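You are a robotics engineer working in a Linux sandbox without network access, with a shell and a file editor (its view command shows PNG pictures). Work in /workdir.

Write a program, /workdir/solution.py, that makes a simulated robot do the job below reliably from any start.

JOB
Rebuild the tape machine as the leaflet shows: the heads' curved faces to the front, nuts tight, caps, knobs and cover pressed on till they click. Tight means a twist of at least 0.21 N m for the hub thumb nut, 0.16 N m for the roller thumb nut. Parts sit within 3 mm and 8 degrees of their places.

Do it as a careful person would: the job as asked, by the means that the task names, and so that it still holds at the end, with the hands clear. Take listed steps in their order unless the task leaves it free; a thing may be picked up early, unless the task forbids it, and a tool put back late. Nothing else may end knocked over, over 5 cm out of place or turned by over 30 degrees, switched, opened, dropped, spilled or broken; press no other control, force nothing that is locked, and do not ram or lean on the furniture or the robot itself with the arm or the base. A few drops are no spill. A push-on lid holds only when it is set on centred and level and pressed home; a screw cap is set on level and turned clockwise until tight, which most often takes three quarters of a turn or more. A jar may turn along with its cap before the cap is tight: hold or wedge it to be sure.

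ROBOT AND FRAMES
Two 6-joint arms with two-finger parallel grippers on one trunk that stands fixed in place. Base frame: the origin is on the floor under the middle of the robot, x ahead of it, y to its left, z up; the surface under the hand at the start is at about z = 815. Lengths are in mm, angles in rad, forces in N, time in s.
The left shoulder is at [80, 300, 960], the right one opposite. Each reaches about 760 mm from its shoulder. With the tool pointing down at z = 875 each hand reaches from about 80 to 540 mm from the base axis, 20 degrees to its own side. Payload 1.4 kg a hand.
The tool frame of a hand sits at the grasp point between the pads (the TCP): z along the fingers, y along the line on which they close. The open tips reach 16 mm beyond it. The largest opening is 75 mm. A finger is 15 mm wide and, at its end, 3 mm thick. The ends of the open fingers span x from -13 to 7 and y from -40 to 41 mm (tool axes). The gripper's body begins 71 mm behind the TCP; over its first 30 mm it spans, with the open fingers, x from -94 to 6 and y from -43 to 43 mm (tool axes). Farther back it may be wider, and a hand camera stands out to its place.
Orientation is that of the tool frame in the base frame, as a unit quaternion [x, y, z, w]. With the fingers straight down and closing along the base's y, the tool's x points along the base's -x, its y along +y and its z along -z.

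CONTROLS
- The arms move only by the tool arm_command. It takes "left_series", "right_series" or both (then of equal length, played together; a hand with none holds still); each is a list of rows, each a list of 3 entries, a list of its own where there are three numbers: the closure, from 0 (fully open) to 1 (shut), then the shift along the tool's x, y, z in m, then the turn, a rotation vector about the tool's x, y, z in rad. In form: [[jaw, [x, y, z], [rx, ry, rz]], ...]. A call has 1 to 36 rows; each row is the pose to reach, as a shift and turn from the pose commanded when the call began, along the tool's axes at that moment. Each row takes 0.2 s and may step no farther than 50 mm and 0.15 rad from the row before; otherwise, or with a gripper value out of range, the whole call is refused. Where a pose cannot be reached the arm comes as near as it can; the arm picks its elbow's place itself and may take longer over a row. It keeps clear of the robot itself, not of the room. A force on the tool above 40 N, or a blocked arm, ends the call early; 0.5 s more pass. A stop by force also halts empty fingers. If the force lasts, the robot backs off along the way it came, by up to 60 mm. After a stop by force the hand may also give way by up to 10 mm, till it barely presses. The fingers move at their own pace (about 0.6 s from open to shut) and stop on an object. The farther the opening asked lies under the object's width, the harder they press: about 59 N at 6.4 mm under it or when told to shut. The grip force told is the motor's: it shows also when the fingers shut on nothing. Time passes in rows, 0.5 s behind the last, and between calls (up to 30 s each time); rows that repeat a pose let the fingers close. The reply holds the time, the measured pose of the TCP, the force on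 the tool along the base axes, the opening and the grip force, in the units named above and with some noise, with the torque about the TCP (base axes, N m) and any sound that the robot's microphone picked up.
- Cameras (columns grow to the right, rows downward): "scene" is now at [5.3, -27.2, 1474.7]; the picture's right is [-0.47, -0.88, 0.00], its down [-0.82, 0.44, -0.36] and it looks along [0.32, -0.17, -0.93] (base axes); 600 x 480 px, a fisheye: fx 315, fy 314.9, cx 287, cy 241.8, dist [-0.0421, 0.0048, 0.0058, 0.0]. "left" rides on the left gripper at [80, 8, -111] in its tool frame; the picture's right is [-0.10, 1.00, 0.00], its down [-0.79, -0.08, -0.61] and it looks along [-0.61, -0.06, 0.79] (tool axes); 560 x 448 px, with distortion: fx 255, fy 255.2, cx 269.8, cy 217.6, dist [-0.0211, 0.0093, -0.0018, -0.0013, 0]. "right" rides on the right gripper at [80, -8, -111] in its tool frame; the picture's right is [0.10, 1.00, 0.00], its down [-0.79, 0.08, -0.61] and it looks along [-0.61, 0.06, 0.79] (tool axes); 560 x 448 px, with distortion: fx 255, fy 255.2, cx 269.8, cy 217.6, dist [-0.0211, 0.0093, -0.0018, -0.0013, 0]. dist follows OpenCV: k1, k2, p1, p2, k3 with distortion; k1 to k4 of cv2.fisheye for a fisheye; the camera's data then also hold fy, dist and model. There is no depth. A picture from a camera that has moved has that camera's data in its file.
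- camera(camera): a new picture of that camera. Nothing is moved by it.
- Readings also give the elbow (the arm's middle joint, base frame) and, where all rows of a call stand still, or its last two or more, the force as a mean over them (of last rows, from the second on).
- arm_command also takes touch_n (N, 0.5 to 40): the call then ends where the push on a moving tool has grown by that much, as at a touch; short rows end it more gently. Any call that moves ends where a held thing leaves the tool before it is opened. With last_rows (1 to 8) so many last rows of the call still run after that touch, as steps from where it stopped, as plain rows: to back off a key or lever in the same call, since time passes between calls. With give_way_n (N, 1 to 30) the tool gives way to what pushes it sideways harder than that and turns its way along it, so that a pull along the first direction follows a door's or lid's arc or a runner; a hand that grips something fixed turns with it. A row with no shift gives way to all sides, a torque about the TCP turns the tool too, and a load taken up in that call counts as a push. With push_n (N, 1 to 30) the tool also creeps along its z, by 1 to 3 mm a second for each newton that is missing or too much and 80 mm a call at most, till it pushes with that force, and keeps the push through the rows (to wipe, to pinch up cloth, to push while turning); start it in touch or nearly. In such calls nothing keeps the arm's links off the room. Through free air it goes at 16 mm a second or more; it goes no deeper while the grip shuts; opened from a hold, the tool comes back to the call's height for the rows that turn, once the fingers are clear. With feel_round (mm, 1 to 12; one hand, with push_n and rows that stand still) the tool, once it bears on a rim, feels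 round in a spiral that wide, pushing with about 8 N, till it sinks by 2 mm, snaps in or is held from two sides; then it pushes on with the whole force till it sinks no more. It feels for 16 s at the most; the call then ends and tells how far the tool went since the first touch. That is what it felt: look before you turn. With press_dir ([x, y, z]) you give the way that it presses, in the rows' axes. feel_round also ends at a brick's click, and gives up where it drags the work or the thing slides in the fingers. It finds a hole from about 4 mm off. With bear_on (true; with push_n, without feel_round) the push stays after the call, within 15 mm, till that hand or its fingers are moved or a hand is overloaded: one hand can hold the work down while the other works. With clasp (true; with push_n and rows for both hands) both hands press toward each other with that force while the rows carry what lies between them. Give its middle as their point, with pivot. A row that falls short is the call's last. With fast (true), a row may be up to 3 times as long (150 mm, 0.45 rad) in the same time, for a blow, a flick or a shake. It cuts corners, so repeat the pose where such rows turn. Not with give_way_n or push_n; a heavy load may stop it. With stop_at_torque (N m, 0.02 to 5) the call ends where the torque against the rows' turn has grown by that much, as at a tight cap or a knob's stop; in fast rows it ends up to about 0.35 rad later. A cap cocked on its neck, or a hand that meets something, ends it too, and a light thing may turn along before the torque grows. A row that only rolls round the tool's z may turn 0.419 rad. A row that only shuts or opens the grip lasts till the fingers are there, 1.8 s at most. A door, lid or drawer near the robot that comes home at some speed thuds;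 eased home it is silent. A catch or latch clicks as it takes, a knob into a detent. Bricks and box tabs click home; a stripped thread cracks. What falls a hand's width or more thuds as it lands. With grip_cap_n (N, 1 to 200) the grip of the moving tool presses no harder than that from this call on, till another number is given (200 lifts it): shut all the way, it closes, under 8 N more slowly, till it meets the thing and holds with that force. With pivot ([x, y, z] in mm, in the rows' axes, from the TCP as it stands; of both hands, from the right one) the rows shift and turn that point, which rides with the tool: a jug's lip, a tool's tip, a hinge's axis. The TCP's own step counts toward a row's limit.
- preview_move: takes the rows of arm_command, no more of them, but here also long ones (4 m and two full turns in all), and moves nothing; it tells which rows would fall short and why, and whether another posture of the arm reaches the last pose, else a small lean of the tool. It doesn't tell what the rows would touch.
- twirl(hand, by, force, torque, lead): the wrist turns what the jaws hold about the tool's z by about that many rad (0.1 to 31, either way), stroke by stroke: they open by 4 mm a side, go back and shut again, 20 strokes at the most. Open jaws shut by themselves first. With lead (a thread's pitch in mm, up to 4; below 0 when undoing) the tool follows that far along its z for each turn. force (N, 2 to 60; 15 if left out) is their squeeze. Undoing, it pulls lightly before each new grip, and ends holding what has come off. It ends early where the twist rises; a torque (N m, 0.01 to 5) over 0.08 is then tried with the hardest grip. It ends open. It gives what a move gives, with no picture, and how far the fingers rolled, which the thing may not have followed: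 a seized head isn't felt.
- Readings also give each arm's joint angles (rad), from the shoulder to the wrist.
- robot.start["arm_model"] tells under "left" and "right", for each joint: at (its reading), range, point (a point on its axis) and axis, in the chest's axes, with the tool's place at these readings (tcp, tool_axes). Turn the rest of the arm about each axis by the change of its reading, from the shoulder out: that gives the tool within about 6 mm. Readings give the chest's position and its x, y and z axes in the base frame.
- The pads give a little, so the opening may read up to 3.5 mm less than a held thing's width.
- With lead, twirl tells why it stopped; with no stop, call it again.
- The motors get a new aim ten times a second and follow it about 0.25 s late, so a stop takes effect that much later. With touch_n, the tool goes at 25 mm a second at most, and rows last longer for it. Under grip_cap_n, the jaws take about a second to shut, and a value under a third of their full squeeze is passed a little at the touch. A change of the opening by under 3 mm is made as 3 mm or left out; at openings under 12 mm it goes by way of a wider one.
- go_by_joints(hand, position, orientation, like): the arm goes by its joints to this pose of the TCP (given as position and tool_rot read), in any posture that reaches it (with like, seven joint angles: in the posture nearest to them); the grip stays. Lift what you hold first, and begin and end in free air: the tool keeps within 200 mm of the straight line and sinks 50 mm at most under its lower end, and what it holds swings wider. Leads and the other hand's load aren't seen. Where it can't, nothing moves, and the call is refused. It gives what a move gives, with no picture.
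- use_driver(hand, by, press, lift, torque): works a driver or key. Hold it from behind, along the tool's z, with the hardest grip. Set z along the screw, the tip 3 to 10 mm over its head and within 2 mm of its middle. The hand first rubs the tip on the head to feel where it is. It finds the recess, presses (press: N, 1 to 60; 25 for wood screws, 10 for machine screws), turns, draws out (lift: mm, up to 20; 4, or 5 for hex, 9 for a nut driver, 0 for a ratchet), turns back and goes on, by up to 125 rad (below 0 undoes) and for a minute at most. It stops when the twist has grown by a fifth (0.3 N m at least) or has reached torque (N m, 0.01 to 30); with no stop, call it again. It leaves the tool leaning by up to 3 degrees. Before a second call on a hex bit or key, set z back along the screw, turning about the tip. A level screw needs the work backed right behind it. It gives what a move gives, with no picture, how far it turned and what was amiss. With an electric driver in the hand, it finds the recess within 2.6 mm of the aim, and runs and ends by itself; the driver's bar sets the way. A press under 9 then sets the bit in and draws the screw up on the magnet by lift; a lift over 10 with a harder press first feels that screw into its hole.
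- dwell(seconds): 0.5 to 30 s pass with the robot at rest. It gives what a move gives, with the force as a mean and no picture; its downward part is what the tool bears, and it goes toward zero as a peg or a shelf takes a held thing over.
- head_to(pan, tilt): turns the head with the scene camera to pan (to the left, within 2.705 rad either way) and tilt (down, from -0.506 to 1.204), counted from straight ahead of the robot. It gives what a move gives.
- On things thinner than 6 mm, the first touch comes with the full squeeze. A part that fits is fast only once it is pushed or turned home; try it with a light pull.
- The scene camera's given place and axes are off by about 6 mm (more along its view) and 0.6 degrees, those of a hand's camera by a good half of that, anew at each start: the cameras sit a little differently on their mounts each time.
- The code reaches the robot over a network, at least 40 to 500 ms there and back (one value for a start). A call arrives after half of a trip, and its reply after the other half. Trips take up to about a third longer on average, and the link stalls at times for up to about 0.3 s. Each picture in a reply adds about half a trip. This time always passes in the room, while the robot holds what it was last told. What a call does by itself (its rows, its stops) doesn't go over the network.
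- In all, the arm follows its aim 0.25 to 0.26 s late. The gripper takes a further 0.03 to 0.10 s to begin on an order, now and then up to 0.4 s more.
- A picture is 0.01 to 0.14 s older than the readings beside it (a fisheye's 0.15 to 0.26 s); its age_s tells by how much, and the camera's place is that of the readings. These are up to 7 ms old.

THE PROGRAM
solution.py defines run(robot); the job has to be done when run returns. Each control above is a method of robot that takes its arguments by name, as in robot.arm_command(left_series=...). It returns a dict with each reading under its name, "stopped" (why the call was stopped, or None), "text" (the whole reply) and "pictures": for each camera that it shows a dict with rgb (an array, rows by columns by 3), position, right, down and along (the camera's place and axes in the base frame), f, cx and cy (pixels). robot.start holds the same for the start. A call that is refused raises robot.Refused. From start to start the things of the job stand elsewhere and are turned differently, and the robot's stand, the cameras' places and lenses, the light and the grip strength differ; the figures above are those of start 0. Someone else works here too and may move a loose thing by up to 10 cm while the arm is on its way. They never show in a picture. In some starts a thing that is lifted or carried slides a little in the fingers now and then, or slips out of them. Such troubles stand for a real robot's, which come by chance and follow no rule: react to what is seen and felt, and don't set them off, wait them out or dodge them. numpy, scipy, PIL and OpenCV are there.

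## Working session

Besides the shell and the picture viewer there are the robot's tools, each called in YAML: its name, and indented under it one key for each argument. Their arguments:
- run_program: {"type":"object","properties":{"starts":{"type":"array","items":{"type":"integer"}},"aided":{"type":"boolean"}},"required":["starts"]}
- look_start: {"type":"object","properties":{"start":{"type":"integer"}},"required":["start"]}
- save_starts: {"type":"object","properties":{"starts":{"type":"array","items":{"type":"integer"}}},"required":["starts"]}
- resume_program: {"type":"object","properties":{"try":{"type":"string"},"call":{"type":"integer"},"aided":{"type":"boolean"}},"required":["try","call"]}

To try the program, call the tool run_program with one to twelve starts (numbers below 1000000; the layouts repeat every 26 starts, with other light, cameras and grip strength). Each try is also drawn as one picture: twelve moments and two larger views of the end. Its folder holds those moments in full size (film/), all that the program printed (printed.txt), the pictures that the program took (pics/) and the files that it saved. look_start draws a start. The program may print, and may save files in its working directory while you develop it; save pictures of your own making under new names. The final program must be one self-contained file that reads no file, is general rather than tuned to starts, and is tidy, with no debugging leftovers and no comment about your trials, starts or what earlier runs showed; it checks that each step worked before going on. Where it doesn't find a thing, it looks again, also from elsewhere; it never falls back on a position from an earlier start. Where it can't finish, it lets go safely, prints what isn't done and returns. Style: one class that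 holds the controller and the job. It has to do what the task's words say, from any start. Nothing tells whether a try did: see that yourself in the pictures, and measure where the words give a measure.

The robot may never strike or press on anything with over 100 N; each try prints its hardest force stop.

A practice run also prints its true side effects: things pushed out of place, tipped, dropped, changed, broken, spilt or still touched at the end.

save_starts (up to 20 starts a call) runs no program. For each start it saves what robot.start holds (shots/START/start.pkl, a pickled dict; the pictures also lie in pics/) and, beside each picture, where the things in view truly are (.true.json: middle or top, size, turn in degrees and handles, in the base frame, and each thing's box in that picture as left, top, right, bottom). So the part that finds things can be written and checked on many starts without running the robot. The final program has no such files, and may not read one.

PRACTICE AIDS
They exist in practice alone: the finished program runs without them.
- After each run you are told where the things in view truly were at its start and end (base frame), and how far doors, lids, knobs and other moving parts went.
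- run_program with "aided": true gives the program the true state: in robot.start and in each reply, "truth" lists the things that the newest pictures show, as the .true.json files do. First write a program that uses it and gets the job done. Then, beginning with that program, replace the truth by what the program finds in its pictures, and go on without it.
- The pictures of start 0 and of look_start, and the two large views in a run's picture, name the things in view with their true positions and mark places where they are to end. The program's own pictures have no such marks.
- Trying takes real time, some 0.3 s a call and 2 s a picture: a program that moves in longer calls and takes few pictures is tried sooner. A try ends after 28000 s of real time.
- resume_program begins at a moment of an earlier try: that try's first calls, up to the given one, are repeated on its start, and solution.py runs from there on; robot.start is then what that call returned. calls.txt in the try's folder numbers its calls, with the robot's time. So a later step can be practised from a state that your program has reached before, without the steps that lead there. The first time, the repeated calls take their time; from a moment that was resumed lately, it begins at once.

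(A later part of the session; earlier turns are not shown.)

```bash
cd /workdir/dev; cat src/10_head.py src/20_geom.py src/30_cam.py
```

```text
"""Rebuild the tape machine as its leaflet shows.

Everything is worked out in the deck's frame: origin in the middle of the top panel, x to the back, y to the left,
z up, lengths in mm.  The cameras find their own poses from the deck's edges; those poses calibrate the arms, and the
same pictures tell where a part stands or how it sits in the fingers.
"""
from types import SimpleNamespace as Record

import cv2
import numpy as np
from scipy.ndimage import gaussian_filter1d
from scipy.spatial.transform import Rotation

HANDS = ("left", "right")
UP = np.array([0.0, 0.0, 1.0])

# The machine.
PANEL_HEIGHT = 815.0
TABLE = -75.0
DECK_HALF = np.array([125.0, 200.0])
SPINDLES, GUIDES, SHAFTS = ((55, 115), (55, -115)), ((-45, 155), (-45, -155)), ((-98, 125), (-98, 70))
CAPSTAN, PINCH_POST = (-28, -88), (-66, -94)
POSTS = [  # places, radius, height
    (SPINDLES, 4, 51), (GUIDES, 4, 31.5), (SHAFTS, 3, 15), ([CAPSTAN], 4, 27), ([PINCH_POST], 4, 35),
    ([(-40, y) for y in (-40, -28, -6, 6, 28, 40)], 2.5, 12)]

# Its parts.  Round ones are stacks of (radius, foot, top), with circles drawn on top; the others are boxes of
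# (half depth, half width), a head's with a curved face on its front.
KINDS = {kind.name: kind for kind in (Record(**{"tiers": (), "rings": (), "box": None, "fit": "loose", **fields}) for fields in (
    dict(name="erase head", paints=("red", "red shade", "steel"), height=23, box=(11.5, 12)),
    dict(name="record head", paints=("blue", "blue shade", "steel"), height=23, box=(11.5, 12)),
    dict(name="playback head", paints=("green", "green shade", "steel"), height=23, box=(11.5, 12)),
    dict(name="pinch roller", paints=("black", "black shade", "steel"), height=20, tiers=[(18, 0, 20)], rings=(4.5, 9.5)),
    dict(name="capstan sleeve", paints=("brass", "brass shade"), height=24, tiers=[(8, 0, 24)], rings=(4.5,)),
    dict(name="roller thumb nut", paints=("brass", "brass shade"), height=16, tiers=[(13, 0, 16)], rings=(4.5,), fit="screw", torque=0.16),
    dict(name="head cover", paints=("cream", "cream shade", "cream"), height=34, box=(20.5, 53.5), fit="click"),
    dict(name="guide roller", paints=("white", "white shade"), height=20, tiers=[(14, 0, 2.5), (11, 2.5, 17.5), (14, 17.5, 20)], rings=(4.5,)),
    dict(name="roller cap", paints=("yellow", "yellow shade"), height=14, tiers=[(10, 0, 14)], fit="click"),
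    dict(name="reel table", paints=("black", "steel shade"), height=14, tiers=[(28, 0, 14)], rings=(4.5, 25.5)),
    dict(name="hub adaptor", paints=("orange", "orange shade"), height=26, tiers=[(24, 0, 3), (19.5, 3, 22), (17.5, 22, 26)], rings=(4.5,)),
    dict(name="hub thumb nut", paints=("black", "black shade"), height=16, tiers=[(16, 0, 16)], rings=(4.5,), fit="screw", torque=0.21),
    dict(name="level knob", paints=("steel", "black shade"), height=20, tiers=[(12, 0, 20)], fit="click")))}
PAINTS = dict.fromkeys(['black', 'black shade', 'blue', 'blue shade', 'brass', 'brass shade', 'cream', 'cream shade', 'green', 'green shade', 'orange', 'orange shade', 'red', 'red shade', 'steel', 'steel shade', 'white', 'white shade', 'yellow', 'yellow shade'])
LEAFLET_STEPS = [  # what goes where, and at which height its foot comes to rest
    [("erase head", (-41.5, 34), 4), ("record head", (-41.5, 0), 4), ("playback head", (-41.5, -34), 4)],
    [("pinch roller", PINCH_POST, 0), ("capstan sleeve", CAPSTAN, 0)],
    [("roller thumb nut", PINCH_POST, 20)],
    [("head cover", (-40, 0), 0)],
    *([(name, place, height) for place in places] for name, places, height in (
        ("guide roller", GUIDES, 0), ("roller cap", GUIDES, 20), ("reel table", SPINDLES, 0),
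        ("hub adaptor", SPINDLES, 14), ("hub thumb nut", SPINDLES, 40), ("level knob", SHAFTS, 0)))]

# The arms.
FULL_OPENING = 75.0
BODY = [[0, 0, 0, 155, 426, 0, 800, 855], [66, 300, 0, 0, 0, 49, 855, 1010], [66, -300, 0, 0, 0, 49, 855, 1010]]
BODY_GUARDS = np.array([(84, 0, -123, 23), (-50, 0, -140, 39)] + [   # balls on the hand that the robot keeps off its body
    (x, side * y, z, radius) for side in (1, -1) for x, y, z, radius in ((-3, 37, 0, 23), (-5, 49, -54, 26), (-83, 49, -61, 25))])
CAMERA_MOUNTS = {"left": (80.2, 8.2, -110.2, -0.4958, -0.5474, 1.6025),
                 "right": (80.2, -8.2, -110.2, -0.5332, -0.4838, 1.4165)}
ARM_ERRORS = np.r_[[12.0] * 3, [0.03] * 3,               # shoulder's place and turn
                   [0.03] * 6,                           # joint zeros
                   [0.006] * 4,                          # sag under the arm's weight
                   [2.5] * 3, [0.005] * 3,               # camera on its mount
                   [0.7] * 3]                            # link lengths
HEADINGS = np.arange(-24, 24) * np.pi / 24
PITCHES = np.arange(-6, 11) / 10
STYLES = sorted((  # ways to grip: leaning sideways, off the middle, high up, with little room round the part, coming in aslant
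    Record(lean=lean, shift=shift, shallow=shallow, spare=spare, slant=slant,
           cost=12 * abs(lean) + 3.5 * abs(shift) ** 1.5 + 3 * shallow + (spare < 10) + 0.5 * slant)
    for lean in (0, 0.1, -0.1, 0.2, -0.2, 0.3, -0.3, 0.42, -0.42) for shift in (0, 0.5, -0.5, 1, -1) for shallow in (False, True)
    for spare, slant in ((14, 0), (7, 0), (7, 0.8))), key=lambda style: style.cost)
STRAIGHTEST_ELBOW = 0.25
JOINT_STIFFNESS = np.array([80.0, 80.0, 80.0, 10.0, 10.0, 10.0])   # N m per rad
DITHER = np.array([0.005, 0.009, -0.011, 0.008, 0.006, 0.006])
CLIMB_STEPS = np.array([(7 * np.cos(slope) * np.cos(way), 7 * np.cos(slope) * np.sin(way), 7 * np.sin(slope), *turn)
                        for turn in [(0, 0, 0), *np.eye(3) * 0.04, *np.eye(3) * -0.04]
                        for slope, count in ((np.pi / 2, 1), (0.9, 8), (0.05, 8)) for way in np.arange(count) * np.pi / 4])
LEAST_GAP = 1.5
RELAY_COST = 6.0
JOINT_PLAY = np.array([0.0012, 0.0008, 0.0008, 0.0015, 0.0015, 0.002])


# ---------------------------------------------------------------------------------------------------------- geometry

def unit(v):
    return v / (np.linalg.norm(v, axis=-1, keepdims=True) + 1e-12)


def wrap(angle):
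    return (angle + np.pi) % (2 * np.pi) - np.pi


def vectors(*coordinates):
    return np.stack(np.broadcast_arrays(*coordinates), -1).astype(float)


def about(axis, angle):
    """Rotation matrices about the x (0), y (1) or z (2) axis."""
    angle = np.asarray(angle, float)
    matrix = np.zeros(angle.shape + (3, 3))
    i, j = (axis + 1) % 3, (axis + 2) % 3
    matrix[..., axis, axis] = 1
    matrix[..., i, i] = matrix[..., j, j] = np.cos(angle)
    matrix[..., j, i], matrix[..., i, j] = np.sin(angle), -np.sin(angle)
    return matrix


def pose(place=(0, 0, 0), axes=np.eye(3)):
    place, axes = np.asarray(place, float), np.asarray(axes, float)
    matrix = np.zeros(np.broadcast_shapes(place.shape[:-1], axes.shape[:-2]) + (4, 4))
    matrix[..., :3, :3], matrix[..., :3, 3], matrix[..., 3, 3] = axes, place, 1
    return matrix


def inverse(frame):
    axes = np.swapaxes(frame[..., :3, :3], -1, -2)
    return pose(-(axes @ frame[..., :3, 3:])[..., 0], axes)


def carried(frame, points):
    """Points given in a frame, in the coordinates that the frame itself is given in."""
    return points @ np.swapaxes(frame[..., :3, :3], -1, -2) + frame[..., None, :3, 3]


def raised(frame, height):
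    return pose(np.multiply.outer(height, UP)) @ frame


def from_twist(twist):
    twist = np.asarray(twist, float)
    axes = Rotation.from_rotvec(twist[..., 3:].reshape(-1, 3)).as_matrix()
    return pose(twist[..., :3], axes.reshape(twist.shape[:-1] + (3, 3)))


def to_twist(frame):
    turn = Rotation.from_matrix(frame[..., :3, :3].reshape(-1, 3, 3)).as_rotvec() if frame.size else np.zeros(0)
    return np.concatenate([frame[..., :3, 3], turn.reshape(frame.shape[:-2] + (3,))], -1)


def between(first, last, shares):
    """Poses on the straight way from one pose to another."""
    return first @ from_twist(np.multiply.outer(shares, to_twist(inverse(first) @ last)))


def tool_axes(heading, pitch):
    """Fingers down, then tipped by pitch toward heading; they close on a level line."""
    return about(2, heading) @ about(1, np.pi - np.asarray(pitch))


def heading_of(frame):
    return np.arctan2(frame[..., 1, 0], frame[..., 0, 0])


def circle(count):
    angle = np.arange(count) * 2 * np.pi / count
    return vectors(np.cos(angle), np.sin(angle), 0)


# -------------------------------------------------------------------------------------------------------- kinematics
# An arm's angles are: swing, shoulder, elbow, wrist pitch, wrist yaw, roll.

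def arm_frames(arm, angles, stretch=np.zeros(3)):
    """The tool's pose, and the places of shoulder, elbow and the two wrist joints, in the base frame."""
    swing = about(2, angles[..., 0])
    slopes = np.cumsum(angles[..., 1:4], -1)
    joints = [arm.foot + swing[..., 0] * arm.shoulder]
    for i, sense in enumerate((1, 1, -1)):
        link = swing @ about(1, slopes[..., i])
        joints.append(joints[-1] + link[..., 2] * sense * (arm.links[i] + stretch[..., i, None]))
    axes = link @ about(0, angles[..., 4]) @ about(2, angles[..., 5]) @ about(1, np.pi)
    return pose(joints[-1] + axes @ arm.hand_offset, axes), np.stack(joints, -2)


def arm_angles(arm, tool):
    """The angles that bring the tool to a pose, or as near as the stretched arm gets."""
    wrist = tool[..., :3, 3] - tool[..., :3, :3] @ arm.hand_offset - arm.foot
    swing = np.arctan2(wrist[..., 1], wrist[..., 0])
    axes = about(2, -swing) @ tool[..., :3, :3] @ about(1, np.pi)
    slope = np.arctan2(axes[..., 0, 2], axes[..., 2, 2])
    upper, fore, last = arm.links
    out = np.hypot(wrist[..., 0], wrist[..., 1]) - arm.shoulder + last * np.sin(slope)
    high = wrist[..., 2] + last * np.cos(slope)
    elbow = np.arccos(np.clip((out ** 2 + high ** 2 - upper ** 2 - fore ** 2) / (2 * upper * fore), -1, 1))
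    shoulder = np.arctan2(out, high) - np.arctan2(fore * np.sin(elbow), upper + fore * np.cos(elbow))
    return np.stack([swing, shoulder, elbow, slope - shoulder - elbow, -np.arcsin(np.clip(axes[..., 1, 2], -1, 1)),
                     np.arctan2(axes[..., 1, 0], axes[..., 1, 1])], -1)


def angle_errors(angles, errors):
    """How far the joints truly stand from their readings: zero offsets, and sag by the levers of the arm's weight."""
    upper, fore, wrist = np.moveaxis(np.sin(np.cumsum(angles[..., 1:4], -1)), -1, 0)
    at_wrist = -2.0 * wrist
    at_elbow = at_wrist + 4.5 * fore
    at_yaw = -np.sin(angles[..., 4]) * np.sqrt(1 - wrist ** 2)
    return errors[..., 6:12] + vectors(0, errors[..., 12] * 0.4 * (at_elbow + 8 * upper - 8),
                                       errors[..., 13] * 0.6 * (at_elbow - 4), errors[..., 14] * at_wrist,
                                       errors[..., 15] * at_yaw, 0)


def arm_base(arm, errors):
    return arm.base @ pose(arm.foot) @ from_twist(errors[..., :6]) @ pose(-arm.foot)


def true_tool(arm, angles, errors=None):
    """The tool's pose in the deck's frame when the joints read these angles."""
    errors = arm.errors if errors is None else errors
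    return arm_base(arm, errors) @ arm_frames(arm, angles + angle_errors(angles, errors), errors[..., 22:25])[0]


def true_mount(arm, errors):
    return pose(errors[..., :3]) @ arm.mount @ from_twist(errors * (0, 0, 0, 1, 1, 1))


def angles_for(arm, tool):
    """The joint readings at which the tool truly has this pose."""
    model = Record(**{**vars(arm), "links": arm.links + arm.errors[22:25]})
    true = arm_angles(model, inverse(arm_base(arm, arm.errors)) @ tool)
    return true - angle_errors(true - angle_errors(true, arm.errors), arm.errors)


def joint_room(arm, angles):
    """How far the nearest joint is from the end of its range."""
    return np.minimum(angles - arm.limits[0], arm.limits[1] - angles).min(-1)



def body_room(arm, angles):
    """How far the hand is from where the robot would hold it off its own body."""
    guards = carried(arm_frames(arm, angles)[0], BODY_GUARDS[:, :3])
    return (distances(guards, BODY, 70) - BODY_GUARDS[:, 3]).min(-1)

# ----------------------------------------------------------------------------------------------------------- cameras

def pixels(view, points):
    """Where points given in the camera's own frame appear in its picture."""
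    x, y, z = np.moveaxis(points, -1, 0)
    k = view.distortion
    if view.fisheye:
        radius = np.hypot(x, y) + 1e-9
        angle = np.arctan2(radius, z)
        scale = angle * np.polyval([k[3], k[2], k[1], k[0], 1], angle ** 2) / radius
        return np.stack([x * scale, y * scale], -1) * view.focal + view.centre
    depth = np.maximum(z, np.hypot(x, y) / 3 + 1e-9)
    x, y = x / depth, y / depth
    r2 = x * x + y * y
    scale = 1 + r2 * (k[0] + r2 * (k[1] + r2 * k[4]))
    return np.stack([x * scale + 2 * k[2] * x * y + k[3] * (r2 + 2 * x * x),
                     y * scale + 2 * k[3] * x * y + k[2] * (r2 + 2 * y * y)], -1) * view.focal + view.centre


def project(view, points):
    return pixels(view, (points - view.pose[:3, 3]) @ view.pose[:3, :3])


def sample(image, spots):
    spots = spots.astype(np.float32)
    return cv2.remap(image, spots[..., 0], spots[..., 1], cv2.INTER_LINEAR, borderMode=cv2.BORDER_CONSTANT)


def in_sight(view, points, hidden=None):
    spots = np.round(project(view, points)).astype(int)
    rows, columns = view.image.shape[:2]
    inside = (spots > 3).all(-1) & (spots < (columns - 4, rows - 4)).all(-1)
    hidden = view.hidden if hidden is None else hidden
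    return inside & (hidden[np.clip(spots[..., 1], 0, rows - 1), np.clip(spots[..., 0], 0, columns - 1)] == 0)


def outlines(view, bodies, margin=0):
    """A mask of what convex bodies, each given by its corners, cover in the picture."""
    mask = np.zeros(view.image.shape[:2], np.uint8)
    for corners in bodies:
        if ((corners - view.pose[:3, 3]) @ view.pose[:3, 2]).max() > 0:
            hull = cv2.convexHull(np.round(project(view, corners) * 8).astype(np.int32))
            cv2.fillConvexPoly(mask, hull, 1, shift=3)
    return cv2.dilate(mask, cv2.getStructuringElement(cv2.MORPH_ELLIPSE, (2 * margin + 1,) * 2))


def plan_grid(low, high, step, height):
    return vectors(np.arange(low[0], high[0], step)[:, None], np.arange(low[1], high[1], step)[None], height)


# ------------------------------------------------------------------------------------------------------ edge fitting
# An edge sample is a row of: place (3), direction along the edge (3), direction to its outer side (3), the weights of
# red, green and blue in what rises toward that side (3; all 0: any change of colour), and 1 for a thin dark line.

def edge_samples(places, along, outward, colour=(0, 0, 0), line=0):
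    columns = [np.broadcast_to(np.asarray(c, float), np.shape(places)) for c in (places, along, outward, colour)]
    return np.column_stack(columns + [np.full(len(places), line)])


def straight_edge(first, last, count, outward, colour=(0, 0, 0)):
    first, last = np.array(first, float), np.array(last, float)
    return edge_samples(first + np.outer((np.arange(count) + 0.5) / count, last - first), unit(last - first),
                        outward, colour)


def deck_edges(eye):
    """The edges of the deck that are seen from a place."""
    red, blue, grey, cool = (1, 0, 0), (0, 0, 1), np.array([0.3, 0.5, 0.2]), (-1, 0, 1)
    edges = [straight_edge((124.3, -182, 0), (124.3, 182, 0), 60, (-1, 0, 0), red),
             straight_edge((-124.7, -182, 0), (-124.7, 182, 0), 60, (1, 0, 0), red)]
    blocks = [(-40.1, 0, 16.93, 49.94, 0, 3.56, blue)]
    for side in (1, -1):
        blocks += [(59.9, side * 29.94, 17.24, 27.27, 0, 3.69, grey), (59.96, side * 29.94, 15.15, 25.2, 2.71, 2.71, -grey)]
        for y, near, far, count, sense, colour in ((187.52, 0, 1.44, 40, -1, blue), (199.64, 1.44, TABLE + 5, 20, 1, cool)):
            z = near if side * eye[1] < y else far
            edges.append(straight_edge((-120, side * y, z), (120, side * y, z), count, (0, side * sense, 0), colour))
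        ring = circle(40)
        edges.append(edge_samples(ring * 35.83 + (55, side * 115, 0), np.cross(ring, UP), ring, grey, 1))
    for x, y, deep, wide, foot, top, colour in blocks:
        for side in (1, -1):
            z = foot if side * (eye[0] - x) > deep else top
            edges.append(straight_edge((x + side * deep, y - wide + 2.5, z), (x + side * deep, y + wide - 2.5, z),
                                       int(wide / 2.4), (side, 0, 0), colour))
            z = foot if side * (eye[1] - y) > wide else top
            edges.append(straight_edge((x - deep + 2.5, y + side * wide, z), (x + deep - 2.5, y + side * wide, z),
                                       int(deep / 2.1), (0, side, 0), colour))
    return np.vstack(edges)


def edges_in_picture(view, edges, frame):
    """The samples' pixels and outward normals, for edges given in a frame."""
    spots, ahead, outside = (project(view, carried(frame, edges[:, :3] + step))
                             for step in (0, 0.3 * edges[:, 3:6], 0.3 * edges[:, 6:9]))
    normals = unit(ahead - spots)[:, ::-1] * (-1, 1)
    return spots, normals * np.where(((outside - spots) * normals).sum(1) < 0, -1, 1)[:, None]


def seek_edges(view, edges, spots, normals, reach):
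    """Along each normal: how far off the edge lies, in pixels, and how strong it is."""
    steps = np.arange(-reach - 3, reach + 3.01, 0.5)
    lines = spots[:, None] + steps[:, None] * normals[:, None]
    across = (normals[:, ::-1] * (-1, 1))[:, None]
    profile = sum(sample(view.image, lines + k * across) for k in (-1, 0, 1)) / 3
    level = gaussian_filter1d(profile.mean(2), 5, axis=1) + 15
    slope = gaussian_filter1d(profile, 1.4, axis=1, order=1) * 6
    colour = edges[:, None, 9:12]
    response = np.where(colour.any(2), (slope * colour).sum(2), np.sqrt((slope ** 2).mean(2)))
    groove = gaussian_filter1d((profile * colour).sum(2), 1.6, axis=1, order=2) * 60
    response, steps = (np.where(edges[:, 12:] > 0, groove, response) / level)[:, 5:-5], steps[6:-6]
    before, here, after = response[:, :-2], response[:, 1:-1], response[:, 2:]
    peak = (here >= before) & (here > after)
    best = np.argmax(np.where(peak, np.minimum(here, 0.5) * np.exp(-(steps / reach) ** 2), -1), 1)
    before, here, after, peak = (a[np.arange(len(best)), best] for a in (before, here, after, peak))
    return steps[best] + 0.25 * np.clip((before - after) / np.minimum(before - 2 * here + after, -1e-6), -1, 1), here * peak


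def fit_edges(view, edges_for, frame_for, spread, start=None, hidden=None, reaches=(8, 5, 3, 2)):
    """Fit parameters, expected at 0 with a covariance of spread, so that a body's edges lie on those in the picture.

    frame_for gives the body's pose for parameters; edges_for gives its edges for the camera's place in its frame.
    """
    prior = np.linalg.inv(spread)
    values = np.zeros(len(prior)) if start is None else np.array(start, float)
    nudges = np.sqrt(np.diag(spread)) * 1e-3
    fit = Record(values=values, spread=spread, hits=0, seen=0, share=0.0, information=0 * prior)
    for reach in reaches:
        frame = frame_for(values)
        edges = edges_for((inverse(frame) @ view.pose)[:3, 3])
        edges = edges[in_sight(view, carried(frame, edges[:, :3]), hidden)]
        if len(edges) < 8:
            return fit
        spots, normals = edges_in_picture(view, edges, frame)
        offsets, strengths = seek_edges(view, edges, spots, normals, reach)
        found = spots + offsets[:, None] * normals
        for _ in range(4):
            trials = values + np.vstack([0 * nudges, np.diag(nudges)])
            misses = ((found - project(view, carried(frame_for(trials), edges[:, :3]))) * normals).sum(-1)
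            slopes = (misses[0] - misses[1:]) / nudges[:, None]
            weights = (strengths > 0.1) / (1 + (misses[0] / max(0.6, reach / 2 - 0.5)) ** 2) ** 2 / 0.6 ** 2
            information = (slopes * weights) @ slopes.T
            values = values + np.linalg.solve(information + prior, slopes @ (weights * misses[0]) - prior @ values)
    hits = int(((np.abs(misses[0]) < 1) & (strengths > 0.1)).sum())
    return Record(values=values, spread=np.linalg.inv(information + prior), hits=hits, seen=len(edges),
                  share=hits / len(edges), information=information)


def search_edges(view, edges, frame_for, spread):
    """A first guess for fit_edges when the body may be far from where it is expected."""
    edges = edges[(edges[:, 12] == 0) & in_sight(view, carried(frame_for(np.zeros(len(spread))), edges[:, :3]), 0 * view.hidden)]
    best = np.zeros((1, len(spread)))
    if len(edges) < 8:
        return best[0]
    edges = edges[::1 + len(edges) // 200]
    normals = edges_in_picture(view, edges, frame_for(best[0]))[1]
    random = np.random.default_rng(0)
    for blur, scale, count, kept in ((4, 1.1, 4000, 30), (3, 0.4, 2500, 15), (2, 0.2, 1500, 5), (1.3, 0.08, 800, 1)):
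        image = cv2.GaussianBlur(view.image, (0, 0), blur)
        gain = (view.hidden == 0)[..., None] * blur * 0.3 / (image.mean(2, keepdims=True) + 15)
        trials = best[random.integers(len(best), size=count)]
        trials = trials + scale * random.normal(size=trials.shape) @ np.linalg.cholesky(spread).T
        spots = project(view, carried(frame_for(trials), edges[:, :3]))
        right, down = ((sample((cv2.Sobel(image, -1, *order) * gain).astype(np.float32), spots) * edges[:, 9:12]).sum(2)
                       for order in ((1, 0), (0, 1)))
        match = right * normals[:, 0] + down * normals[:, 1] - 1.5 * np.abs(right * normals[:, 1] - down * normals[:, 0])
        best = trials[np.argsort(-np.clip(match, 0, 0.6).sum(1))[:kept]]
    return best[0]
```

```bash
cd /workdir/dev; cat src/40_models.py src/45_find.py
```

```text
# ------------------------------------------------------------------------------------------------------------ solids
# A solid is an upright box with rounded corners: x, y, yaw, half depth, half width, corner radius, foot, top.

def block(x, y, deep, wide, foot, top, yaw=0.0):
    return [x, y, yaw, deep, wide, 0, foot, top]


def cylinder(x, y, radius, foot, top):
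    return [x, y, 0, 0, 0, radius, foot, top]


def distances(points, solids, most=20.0):
    """How far points are from the nearest solid, up to a limit; below 0 inside."""
    x, y, z = points.reshape(-1, 3).T.copy()
    nearest = np.full(len(x), float(most))
    for cx, cy, yaw, deep, wide, radius, foot, top in solids:
        reach = np.hypot(deep, wide) + radius + most
        near = np.flatnonzero((z < top + most) & (np.abs(x - cx) < reach) & (np.abs(y - cy) < reach))
        if len(near):
            dx, dy = x[near] - cx, y[near] - cy
            along = np.abs(dx * np.cos(yaw) + dy * np.sin(yaw)) - deep
            across = np.abs(dy * np.cos(yaw) - dx * np.sin(yaw)) - wide
            gap = corner_distance(corner_distance(along, across) - radius, np.maximum(foot - z[near], z[near] - top))
            nearest[near] = np.minimum(nearest[near], gap)
    return nearest.reshape(points.shape[:-1])


def corner_distance(first, second):
    return np.hypot(np.maximum(first, 0), np.maximum(second, 0)) + np.minimum(np.maximum(first, second), 0)


def unblocked(points, eyes, solids, first=3.0, last=240.0, step=4.0, margin=0.5):
    """Whether the lines of sight from points toward the eyes pass all solids."""
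    rays = points[..., None, :] + unit(eyes - points)[..., None, :] * np.arange(first, last, step)[:, None]
    return distances(rays, solids, margin + 1).min(-1) > margin


def machine_solids():
    return ([block(0, 0, 125, 200, TABLE, 1), block(-126, -93, 5, 63, -36, -24), block(-40, 0, 17, 50, 0, 4),
             block(60, 0, 17.5, 57.5, 0, 4)]
            + [cylinder(*place, radius, 0, height) for places, radius, height in POSTS for place in places])


def part_solids(kind, frame):
    x, y, z = frame[:3, 3]
    if kind.box:
        return [block(x, y, *kind.box, z, z + kind.height, heading_of(frame))]
    return [cylinder(x, y, part_radius(kind), z, z + kind.height)]


def part_radius(kind):
    return np.hypot(*kind.box) if kind.box else max(tier[0] for tier in kind.tiers)


def part_hull(kind):
    """Points round a part's foot and top."""
    if kind.box:
        steps = np.linspace(-1, 1, 11)
        rim = np.vstack([vectors(*pair, 0) for s in (1, -1) for pair in ((steps, s), (s, steps))]) * (*kind.box, 0)
    else:
        rim = circle(20) * part_radius(kind)
    return np.vstack([rim, rim + kind.height * UP])


# ------------------------------------------------------------------------------------------------------------- parts

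def head_outline():
    """A head from above: the corners of its coloured body, and points along its curved face."""
    across = np.linspace(-1, 1, 7)
    return (vectors([-5.5, 11.5, 11.5, -5.5], [12, 12, -12, -12], 0),
            vectors(-11.5 + 6 * np.abs(across) ** 2.4, 11.5 * across, 0))


def prism_edges(corners, foot, top, eye, step, smooth=False):
    """The edges of an upright prism, its corners given clockwise, that are seen from a place."""
    edges, following = [], np.roll(corners, -1, 0)
    outward = unit(np.cross(UP, following - corners))
    facing = ((eye - corners) * outward).sum(1) > 0
    for first, last, normal, seen, seen_before in zip(corners, following, outward, facing, np.roll(facing, 1)):
        count = max(1, round(np.linalg.norm(last - first) / step))
        edges += [straight_edge(first + z * UP, last + z * UP, count, normal) for z in (top, foot)[:1 + seen]]
        if seen != seen_before or (seen and not smooth):
            edges.append(straight_edge(first + foot * UP, first + top * UP, round((top - foot) / step), unit(first)))
    return edges


def part_edges(kind, eye):
    """The edges of a part that are seen from a place in its own frame."""
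    if kind.name == "head cover":
        return np.vstack(prism_edges(vectors([1, 1, -1, -1], [1, -1, -1, 1], 0) * (*kind.box, 0), 0, kind.height, eye, 4))
    if kind.box:
        body, face = head_outline()
        edges = prism_edges(body, 0, kind.height, eye, 2) + [
            straight_edge(a + z * UP, b + z * UP, 2, unit(a + b))
            for a, b in zip(face, face[1:]) for z in (kind.height - 0.5, 0)]
        edges = np.vstack(edges)
        solids = [block(3, 0, 8.5, 12, 0, kind.height), [-7, 0, 0, 0, 5, 4.5, 0, kind.height - 0.5]]
        return edges[unblocked(edges[:, :3], eye, solids, 1.5, 40, 1.5, -0.3)]
    edges, toward = [], unit(eye * (1, 1, 0))
    for radius, foot, top in kind.tiers:
        ring = circle(int(radius * 2) + 16)
        edges.append(edge_samples(ring * radius + top * UP, np.cross(ring, UP), ring))
        edges.append(edge_samples(ring * radius + foot * UP, np.cross(ring, UP), ring)[ring @ eye > radius])
        for sense in (1, -1):
            out = about(2, sense * np.arccos(min(1, radius / np.hypot(*eye[:2])))) @ toward
            edges.append(straight_edge(out * radius + foot * UP, out * radius + top * UP, int((top - foot) / 2.5), out))
    for radius in kind.rings:
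        ring = circle(int(radius * 2) + 8)
        edges.append(edge_samples(ring * radius + kind.height * UP, np.cross(ring, UP), ring))
    edges = np.vstack(edges)
    return edges[unblocked(edges[:, :3], eye, [cylinder(0, 0, *tier) for tier in kind.tiers], 1.5, 50, 1.5, -0.2)]


# ----------------------------------------------------------------------------------------------------------- gripper

FINGER = np.array([  # along the tool's z: the x of the finger's sloping edge, and its thickness
    (12.2, -8.65, 2.5), (5.2, -15.1, 3.74), (-1.8, -20.4, 5.0), (-11.8, -26.55, 6.74), (-21.8, -33.1, 10.8), (-41.8, -58, 19.2),
    (-52, -95, 27), (-60, -95, 32), (-75, -95, 32)])
FINGER_FLAT = 6.65
FINGER_TIP = 15.2


def finger_edges(opening):
    """The fingers' outlines as the hand's own camera sees them."""
    edges, (z, x, thick), grey = [], FINGER.T, (0.33, 0.33, 0.33)
    for side in (1, -1):
        pad = opening / 2 + 0.5
        for points, outward in ((vectors(x, side * pad, z)[:5], -side), (vectors(FINGER_FLAT, side * (pad + thick), z)[:6], side)):
            edges += [straight_edge(a, b, 6, (0, outward, 0), grey) for a, b in zip(points, points[1:])]
    return np.vstack(edges)


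def gripper_bodies(opening):
    """Convex pieces that cover the gripper in its camera's picture."""
    bodies = [np.array([(x, y, z) for x in (-97, 9) for y in (-48, 48) for z in (-60, -150)], float)]
    for side in (1, -1):
        layers = [[(x, side * (opening / 2 + y), z + 3 * (z > 10)) for x in (slope, FINGER_FLAT) for y in (0, thick + 1)]
                  for z, slope, thick in FINGER]
        bodies += [np.array(upper + lower) for upper, lower in zip(layers, layers[1:])]
    return bodies


def finger_points():
    """Points on the shut fingers, each with the side (1 or -1) that it opens to."""
    points = []
    for z in (FINGER_TIP, 10, 5, 0, -6, -12, -20, -29, -40, -52, -62, -74):
        slope, thick = (np.interp(-z, -FINGER[:, 0], FINGER[:, i]) for i in (1, 2))
        points += [(x, side * y, z, side) for side in (1, -1) for x in np.linspace(slope, FINGER_FLAT, 5 if z > -10 else 7)
                   for y in ((0, thick) if x in (slope, FINGER_FLAT) or z > 0 else (thick,))]
    return np.array(points, float)


FINGER_POINTS = finger_points()
HAND_BALLS = np.array([(x, y, z, 14) for x in np.linspace(-83, -6, 5) for y in np.linspace(-32, 32, 4) for z in (-76, -94)]
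                      + [(-44, 0, z, 36) for z in (-125, -160, -195)]
                      + [(80, 0, -115, 20), (55, 0, -118, 14), (30, 0, -118, 14)], float)


def grip_width(kind, heading=0.0):
    """How wide a part is between pads that close across a heading in its frame."""
    if not kind.box:
        return np.full(np.shape(heading), 2.0 * part_radius(kind))
    (deep, wide), cos, sin = kind.box, np.abs(np.cos(heading)) + 1e-9, np.abs(np.sin(heading)) + 1e-9
    return 2 * np.minimum(deep * sin + wide * cos, np.minimum((deep + 10 * cos) / sin, (wide + 10 * sin) / cos))


def holds(kind, heading, pitch, style):
    """Tool poses in a part's frame, their ways out, the widths gripped, and whether both pads get hold of it."""
    width, lean = grip_width(kind, heading), abs(style.lean)
    lowest = 2 + (style.spare / 2 + 2.5) * np.sin(lean)
    highest = kind.height - (5 + width * np.sin(lean)) / np.cos(lean)
    usual = max(3.0, kind.height - 18.0)
    tips = np.maximum(highest if style.shallow else np.minimum(usual - width * np.sin(lean), highest), lowest)
    leaning = about(2, heading) @ about(0, style.lean)
    above_tips = FINGER_TIP * np.cos(pitch) + np.maximum(FINGER_FLAT * np.sin(pitch), FINGER[0, 1] * np.sin(pitch))
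    place = vectors(style.shift * (3 + 0.35 * part_radius(kind)) - 1 - 7 * pitch, (tips + kind.height) / 2 * np.sin(style.lean),
                    width / 2 * np.sin(lean) + tips * np.cos(lean) + above_tips)
    out = vectors(-style.slant * np.tan(pitch), 0, 1) * (kind.height + 12 - tips)[..., None]
    place, out = ((leaning @ vector[..., None])[..., 0] for vector in (place, out))
    return (pose(place, leaning @ about(1, np.pi - pitch)), out,
            width * np.cos(lean) + (kind.height - tips) * np.sin(lean), highest >= lowest)


def entry_height(seat):
    """How far above its seat a part's foot comes clear of what it is set over."""
    if np.abs(seat[:2, 3] - (-40, 0)).max() < 1 and seat[2, 3] == 0:
        return 28.0
    return max(height for places, _, height in POSTS for place in places if np.hypot(*(seat[:2, 3] - place)) < 8) - seat[2, 3]


class Trouble(Exception):
    """A step did not go as it should."""


# ---------------------------------------------------------------------------------------------------- finding things

def part_faces(kind):
    """Spots on a part, as rows of place (3), normal (3), area and the number of their paint."""
    paints, step = [list(PAINTS).index(paint) for paint in kind.paints], max(2.5, part_radius(kind) / 5.5)
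    top, side, patch = paints[0], paints[1], paints[-1]
    half = kind.box or (kind.tiers[-1][0],) * 2
    x, y = (np.ravel(a) for a in np.meshgrid(*((np.arange(n) + 0.5) / n * 2 * h - h for h in half for n in [round(2 * h / step)])))
    area, radius = 4 * half[0] * half[1] / len(x), np.hypot(x, y)
    paint = np.full(len(x), top)
    if kind.box:
        kept = np.ones(len(x), bool) if kind.name == "head cover" else x > -11.5 + 6 * (np.abs(y) / 11.5) ** 2.4
        paint[x < -5.5] = patch
        along = np.linspace(-0.8, 0.8, 5)
        rim = np.vstack([vectors(*pair, 0) for s in (1, -1) for pair in ((along, s), (s, along))])
        normals, rim = np.trunc(rim), rim * (*half, 0)
        widths = np.abs(normals[:, :2]) @ half[::-1] * 2 / 5
        plain = (rim[:, 0] > -5.5) | (kind.name == "head cover")
        rim, normals, widths = rim[plain], normals[plain], widths[plain]
    else:
        kept = (radius < half[0]) & (radius > min(kind.rings, default=0))
        if kind.name == "pinch roller":
            paint[radius < kind.rings[1]] = patch
        normals = circle(14)
        rim, widths = normals * half[0], np.full(14, 2 * np.pi * half[0] / 14)
    faces = [np.column_stack([vectors(x, y, kind.height), np.tile(UP, (len(x), 1)), np.full(len(x), area), paint])[kept]]
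    for share in (0.2, 0.5, 0.8):
        faces.append(np.column_stack([rim + share * kind.height * UP, normals, widths * kind.height / 3, np.full(len(rim), side)]))
    return np.vstack(faces)


def tones(image, reference):
    """Colours as brightness, redness and greenness against a reference colour."""
    red, green, blue = np.moveaxis(np.log((image + 8) / (reference + 8)), -1, 0)
    return np.stack([(red + green + blue) / 3, red - blue, green - (red + blue) / 2], -1)
```

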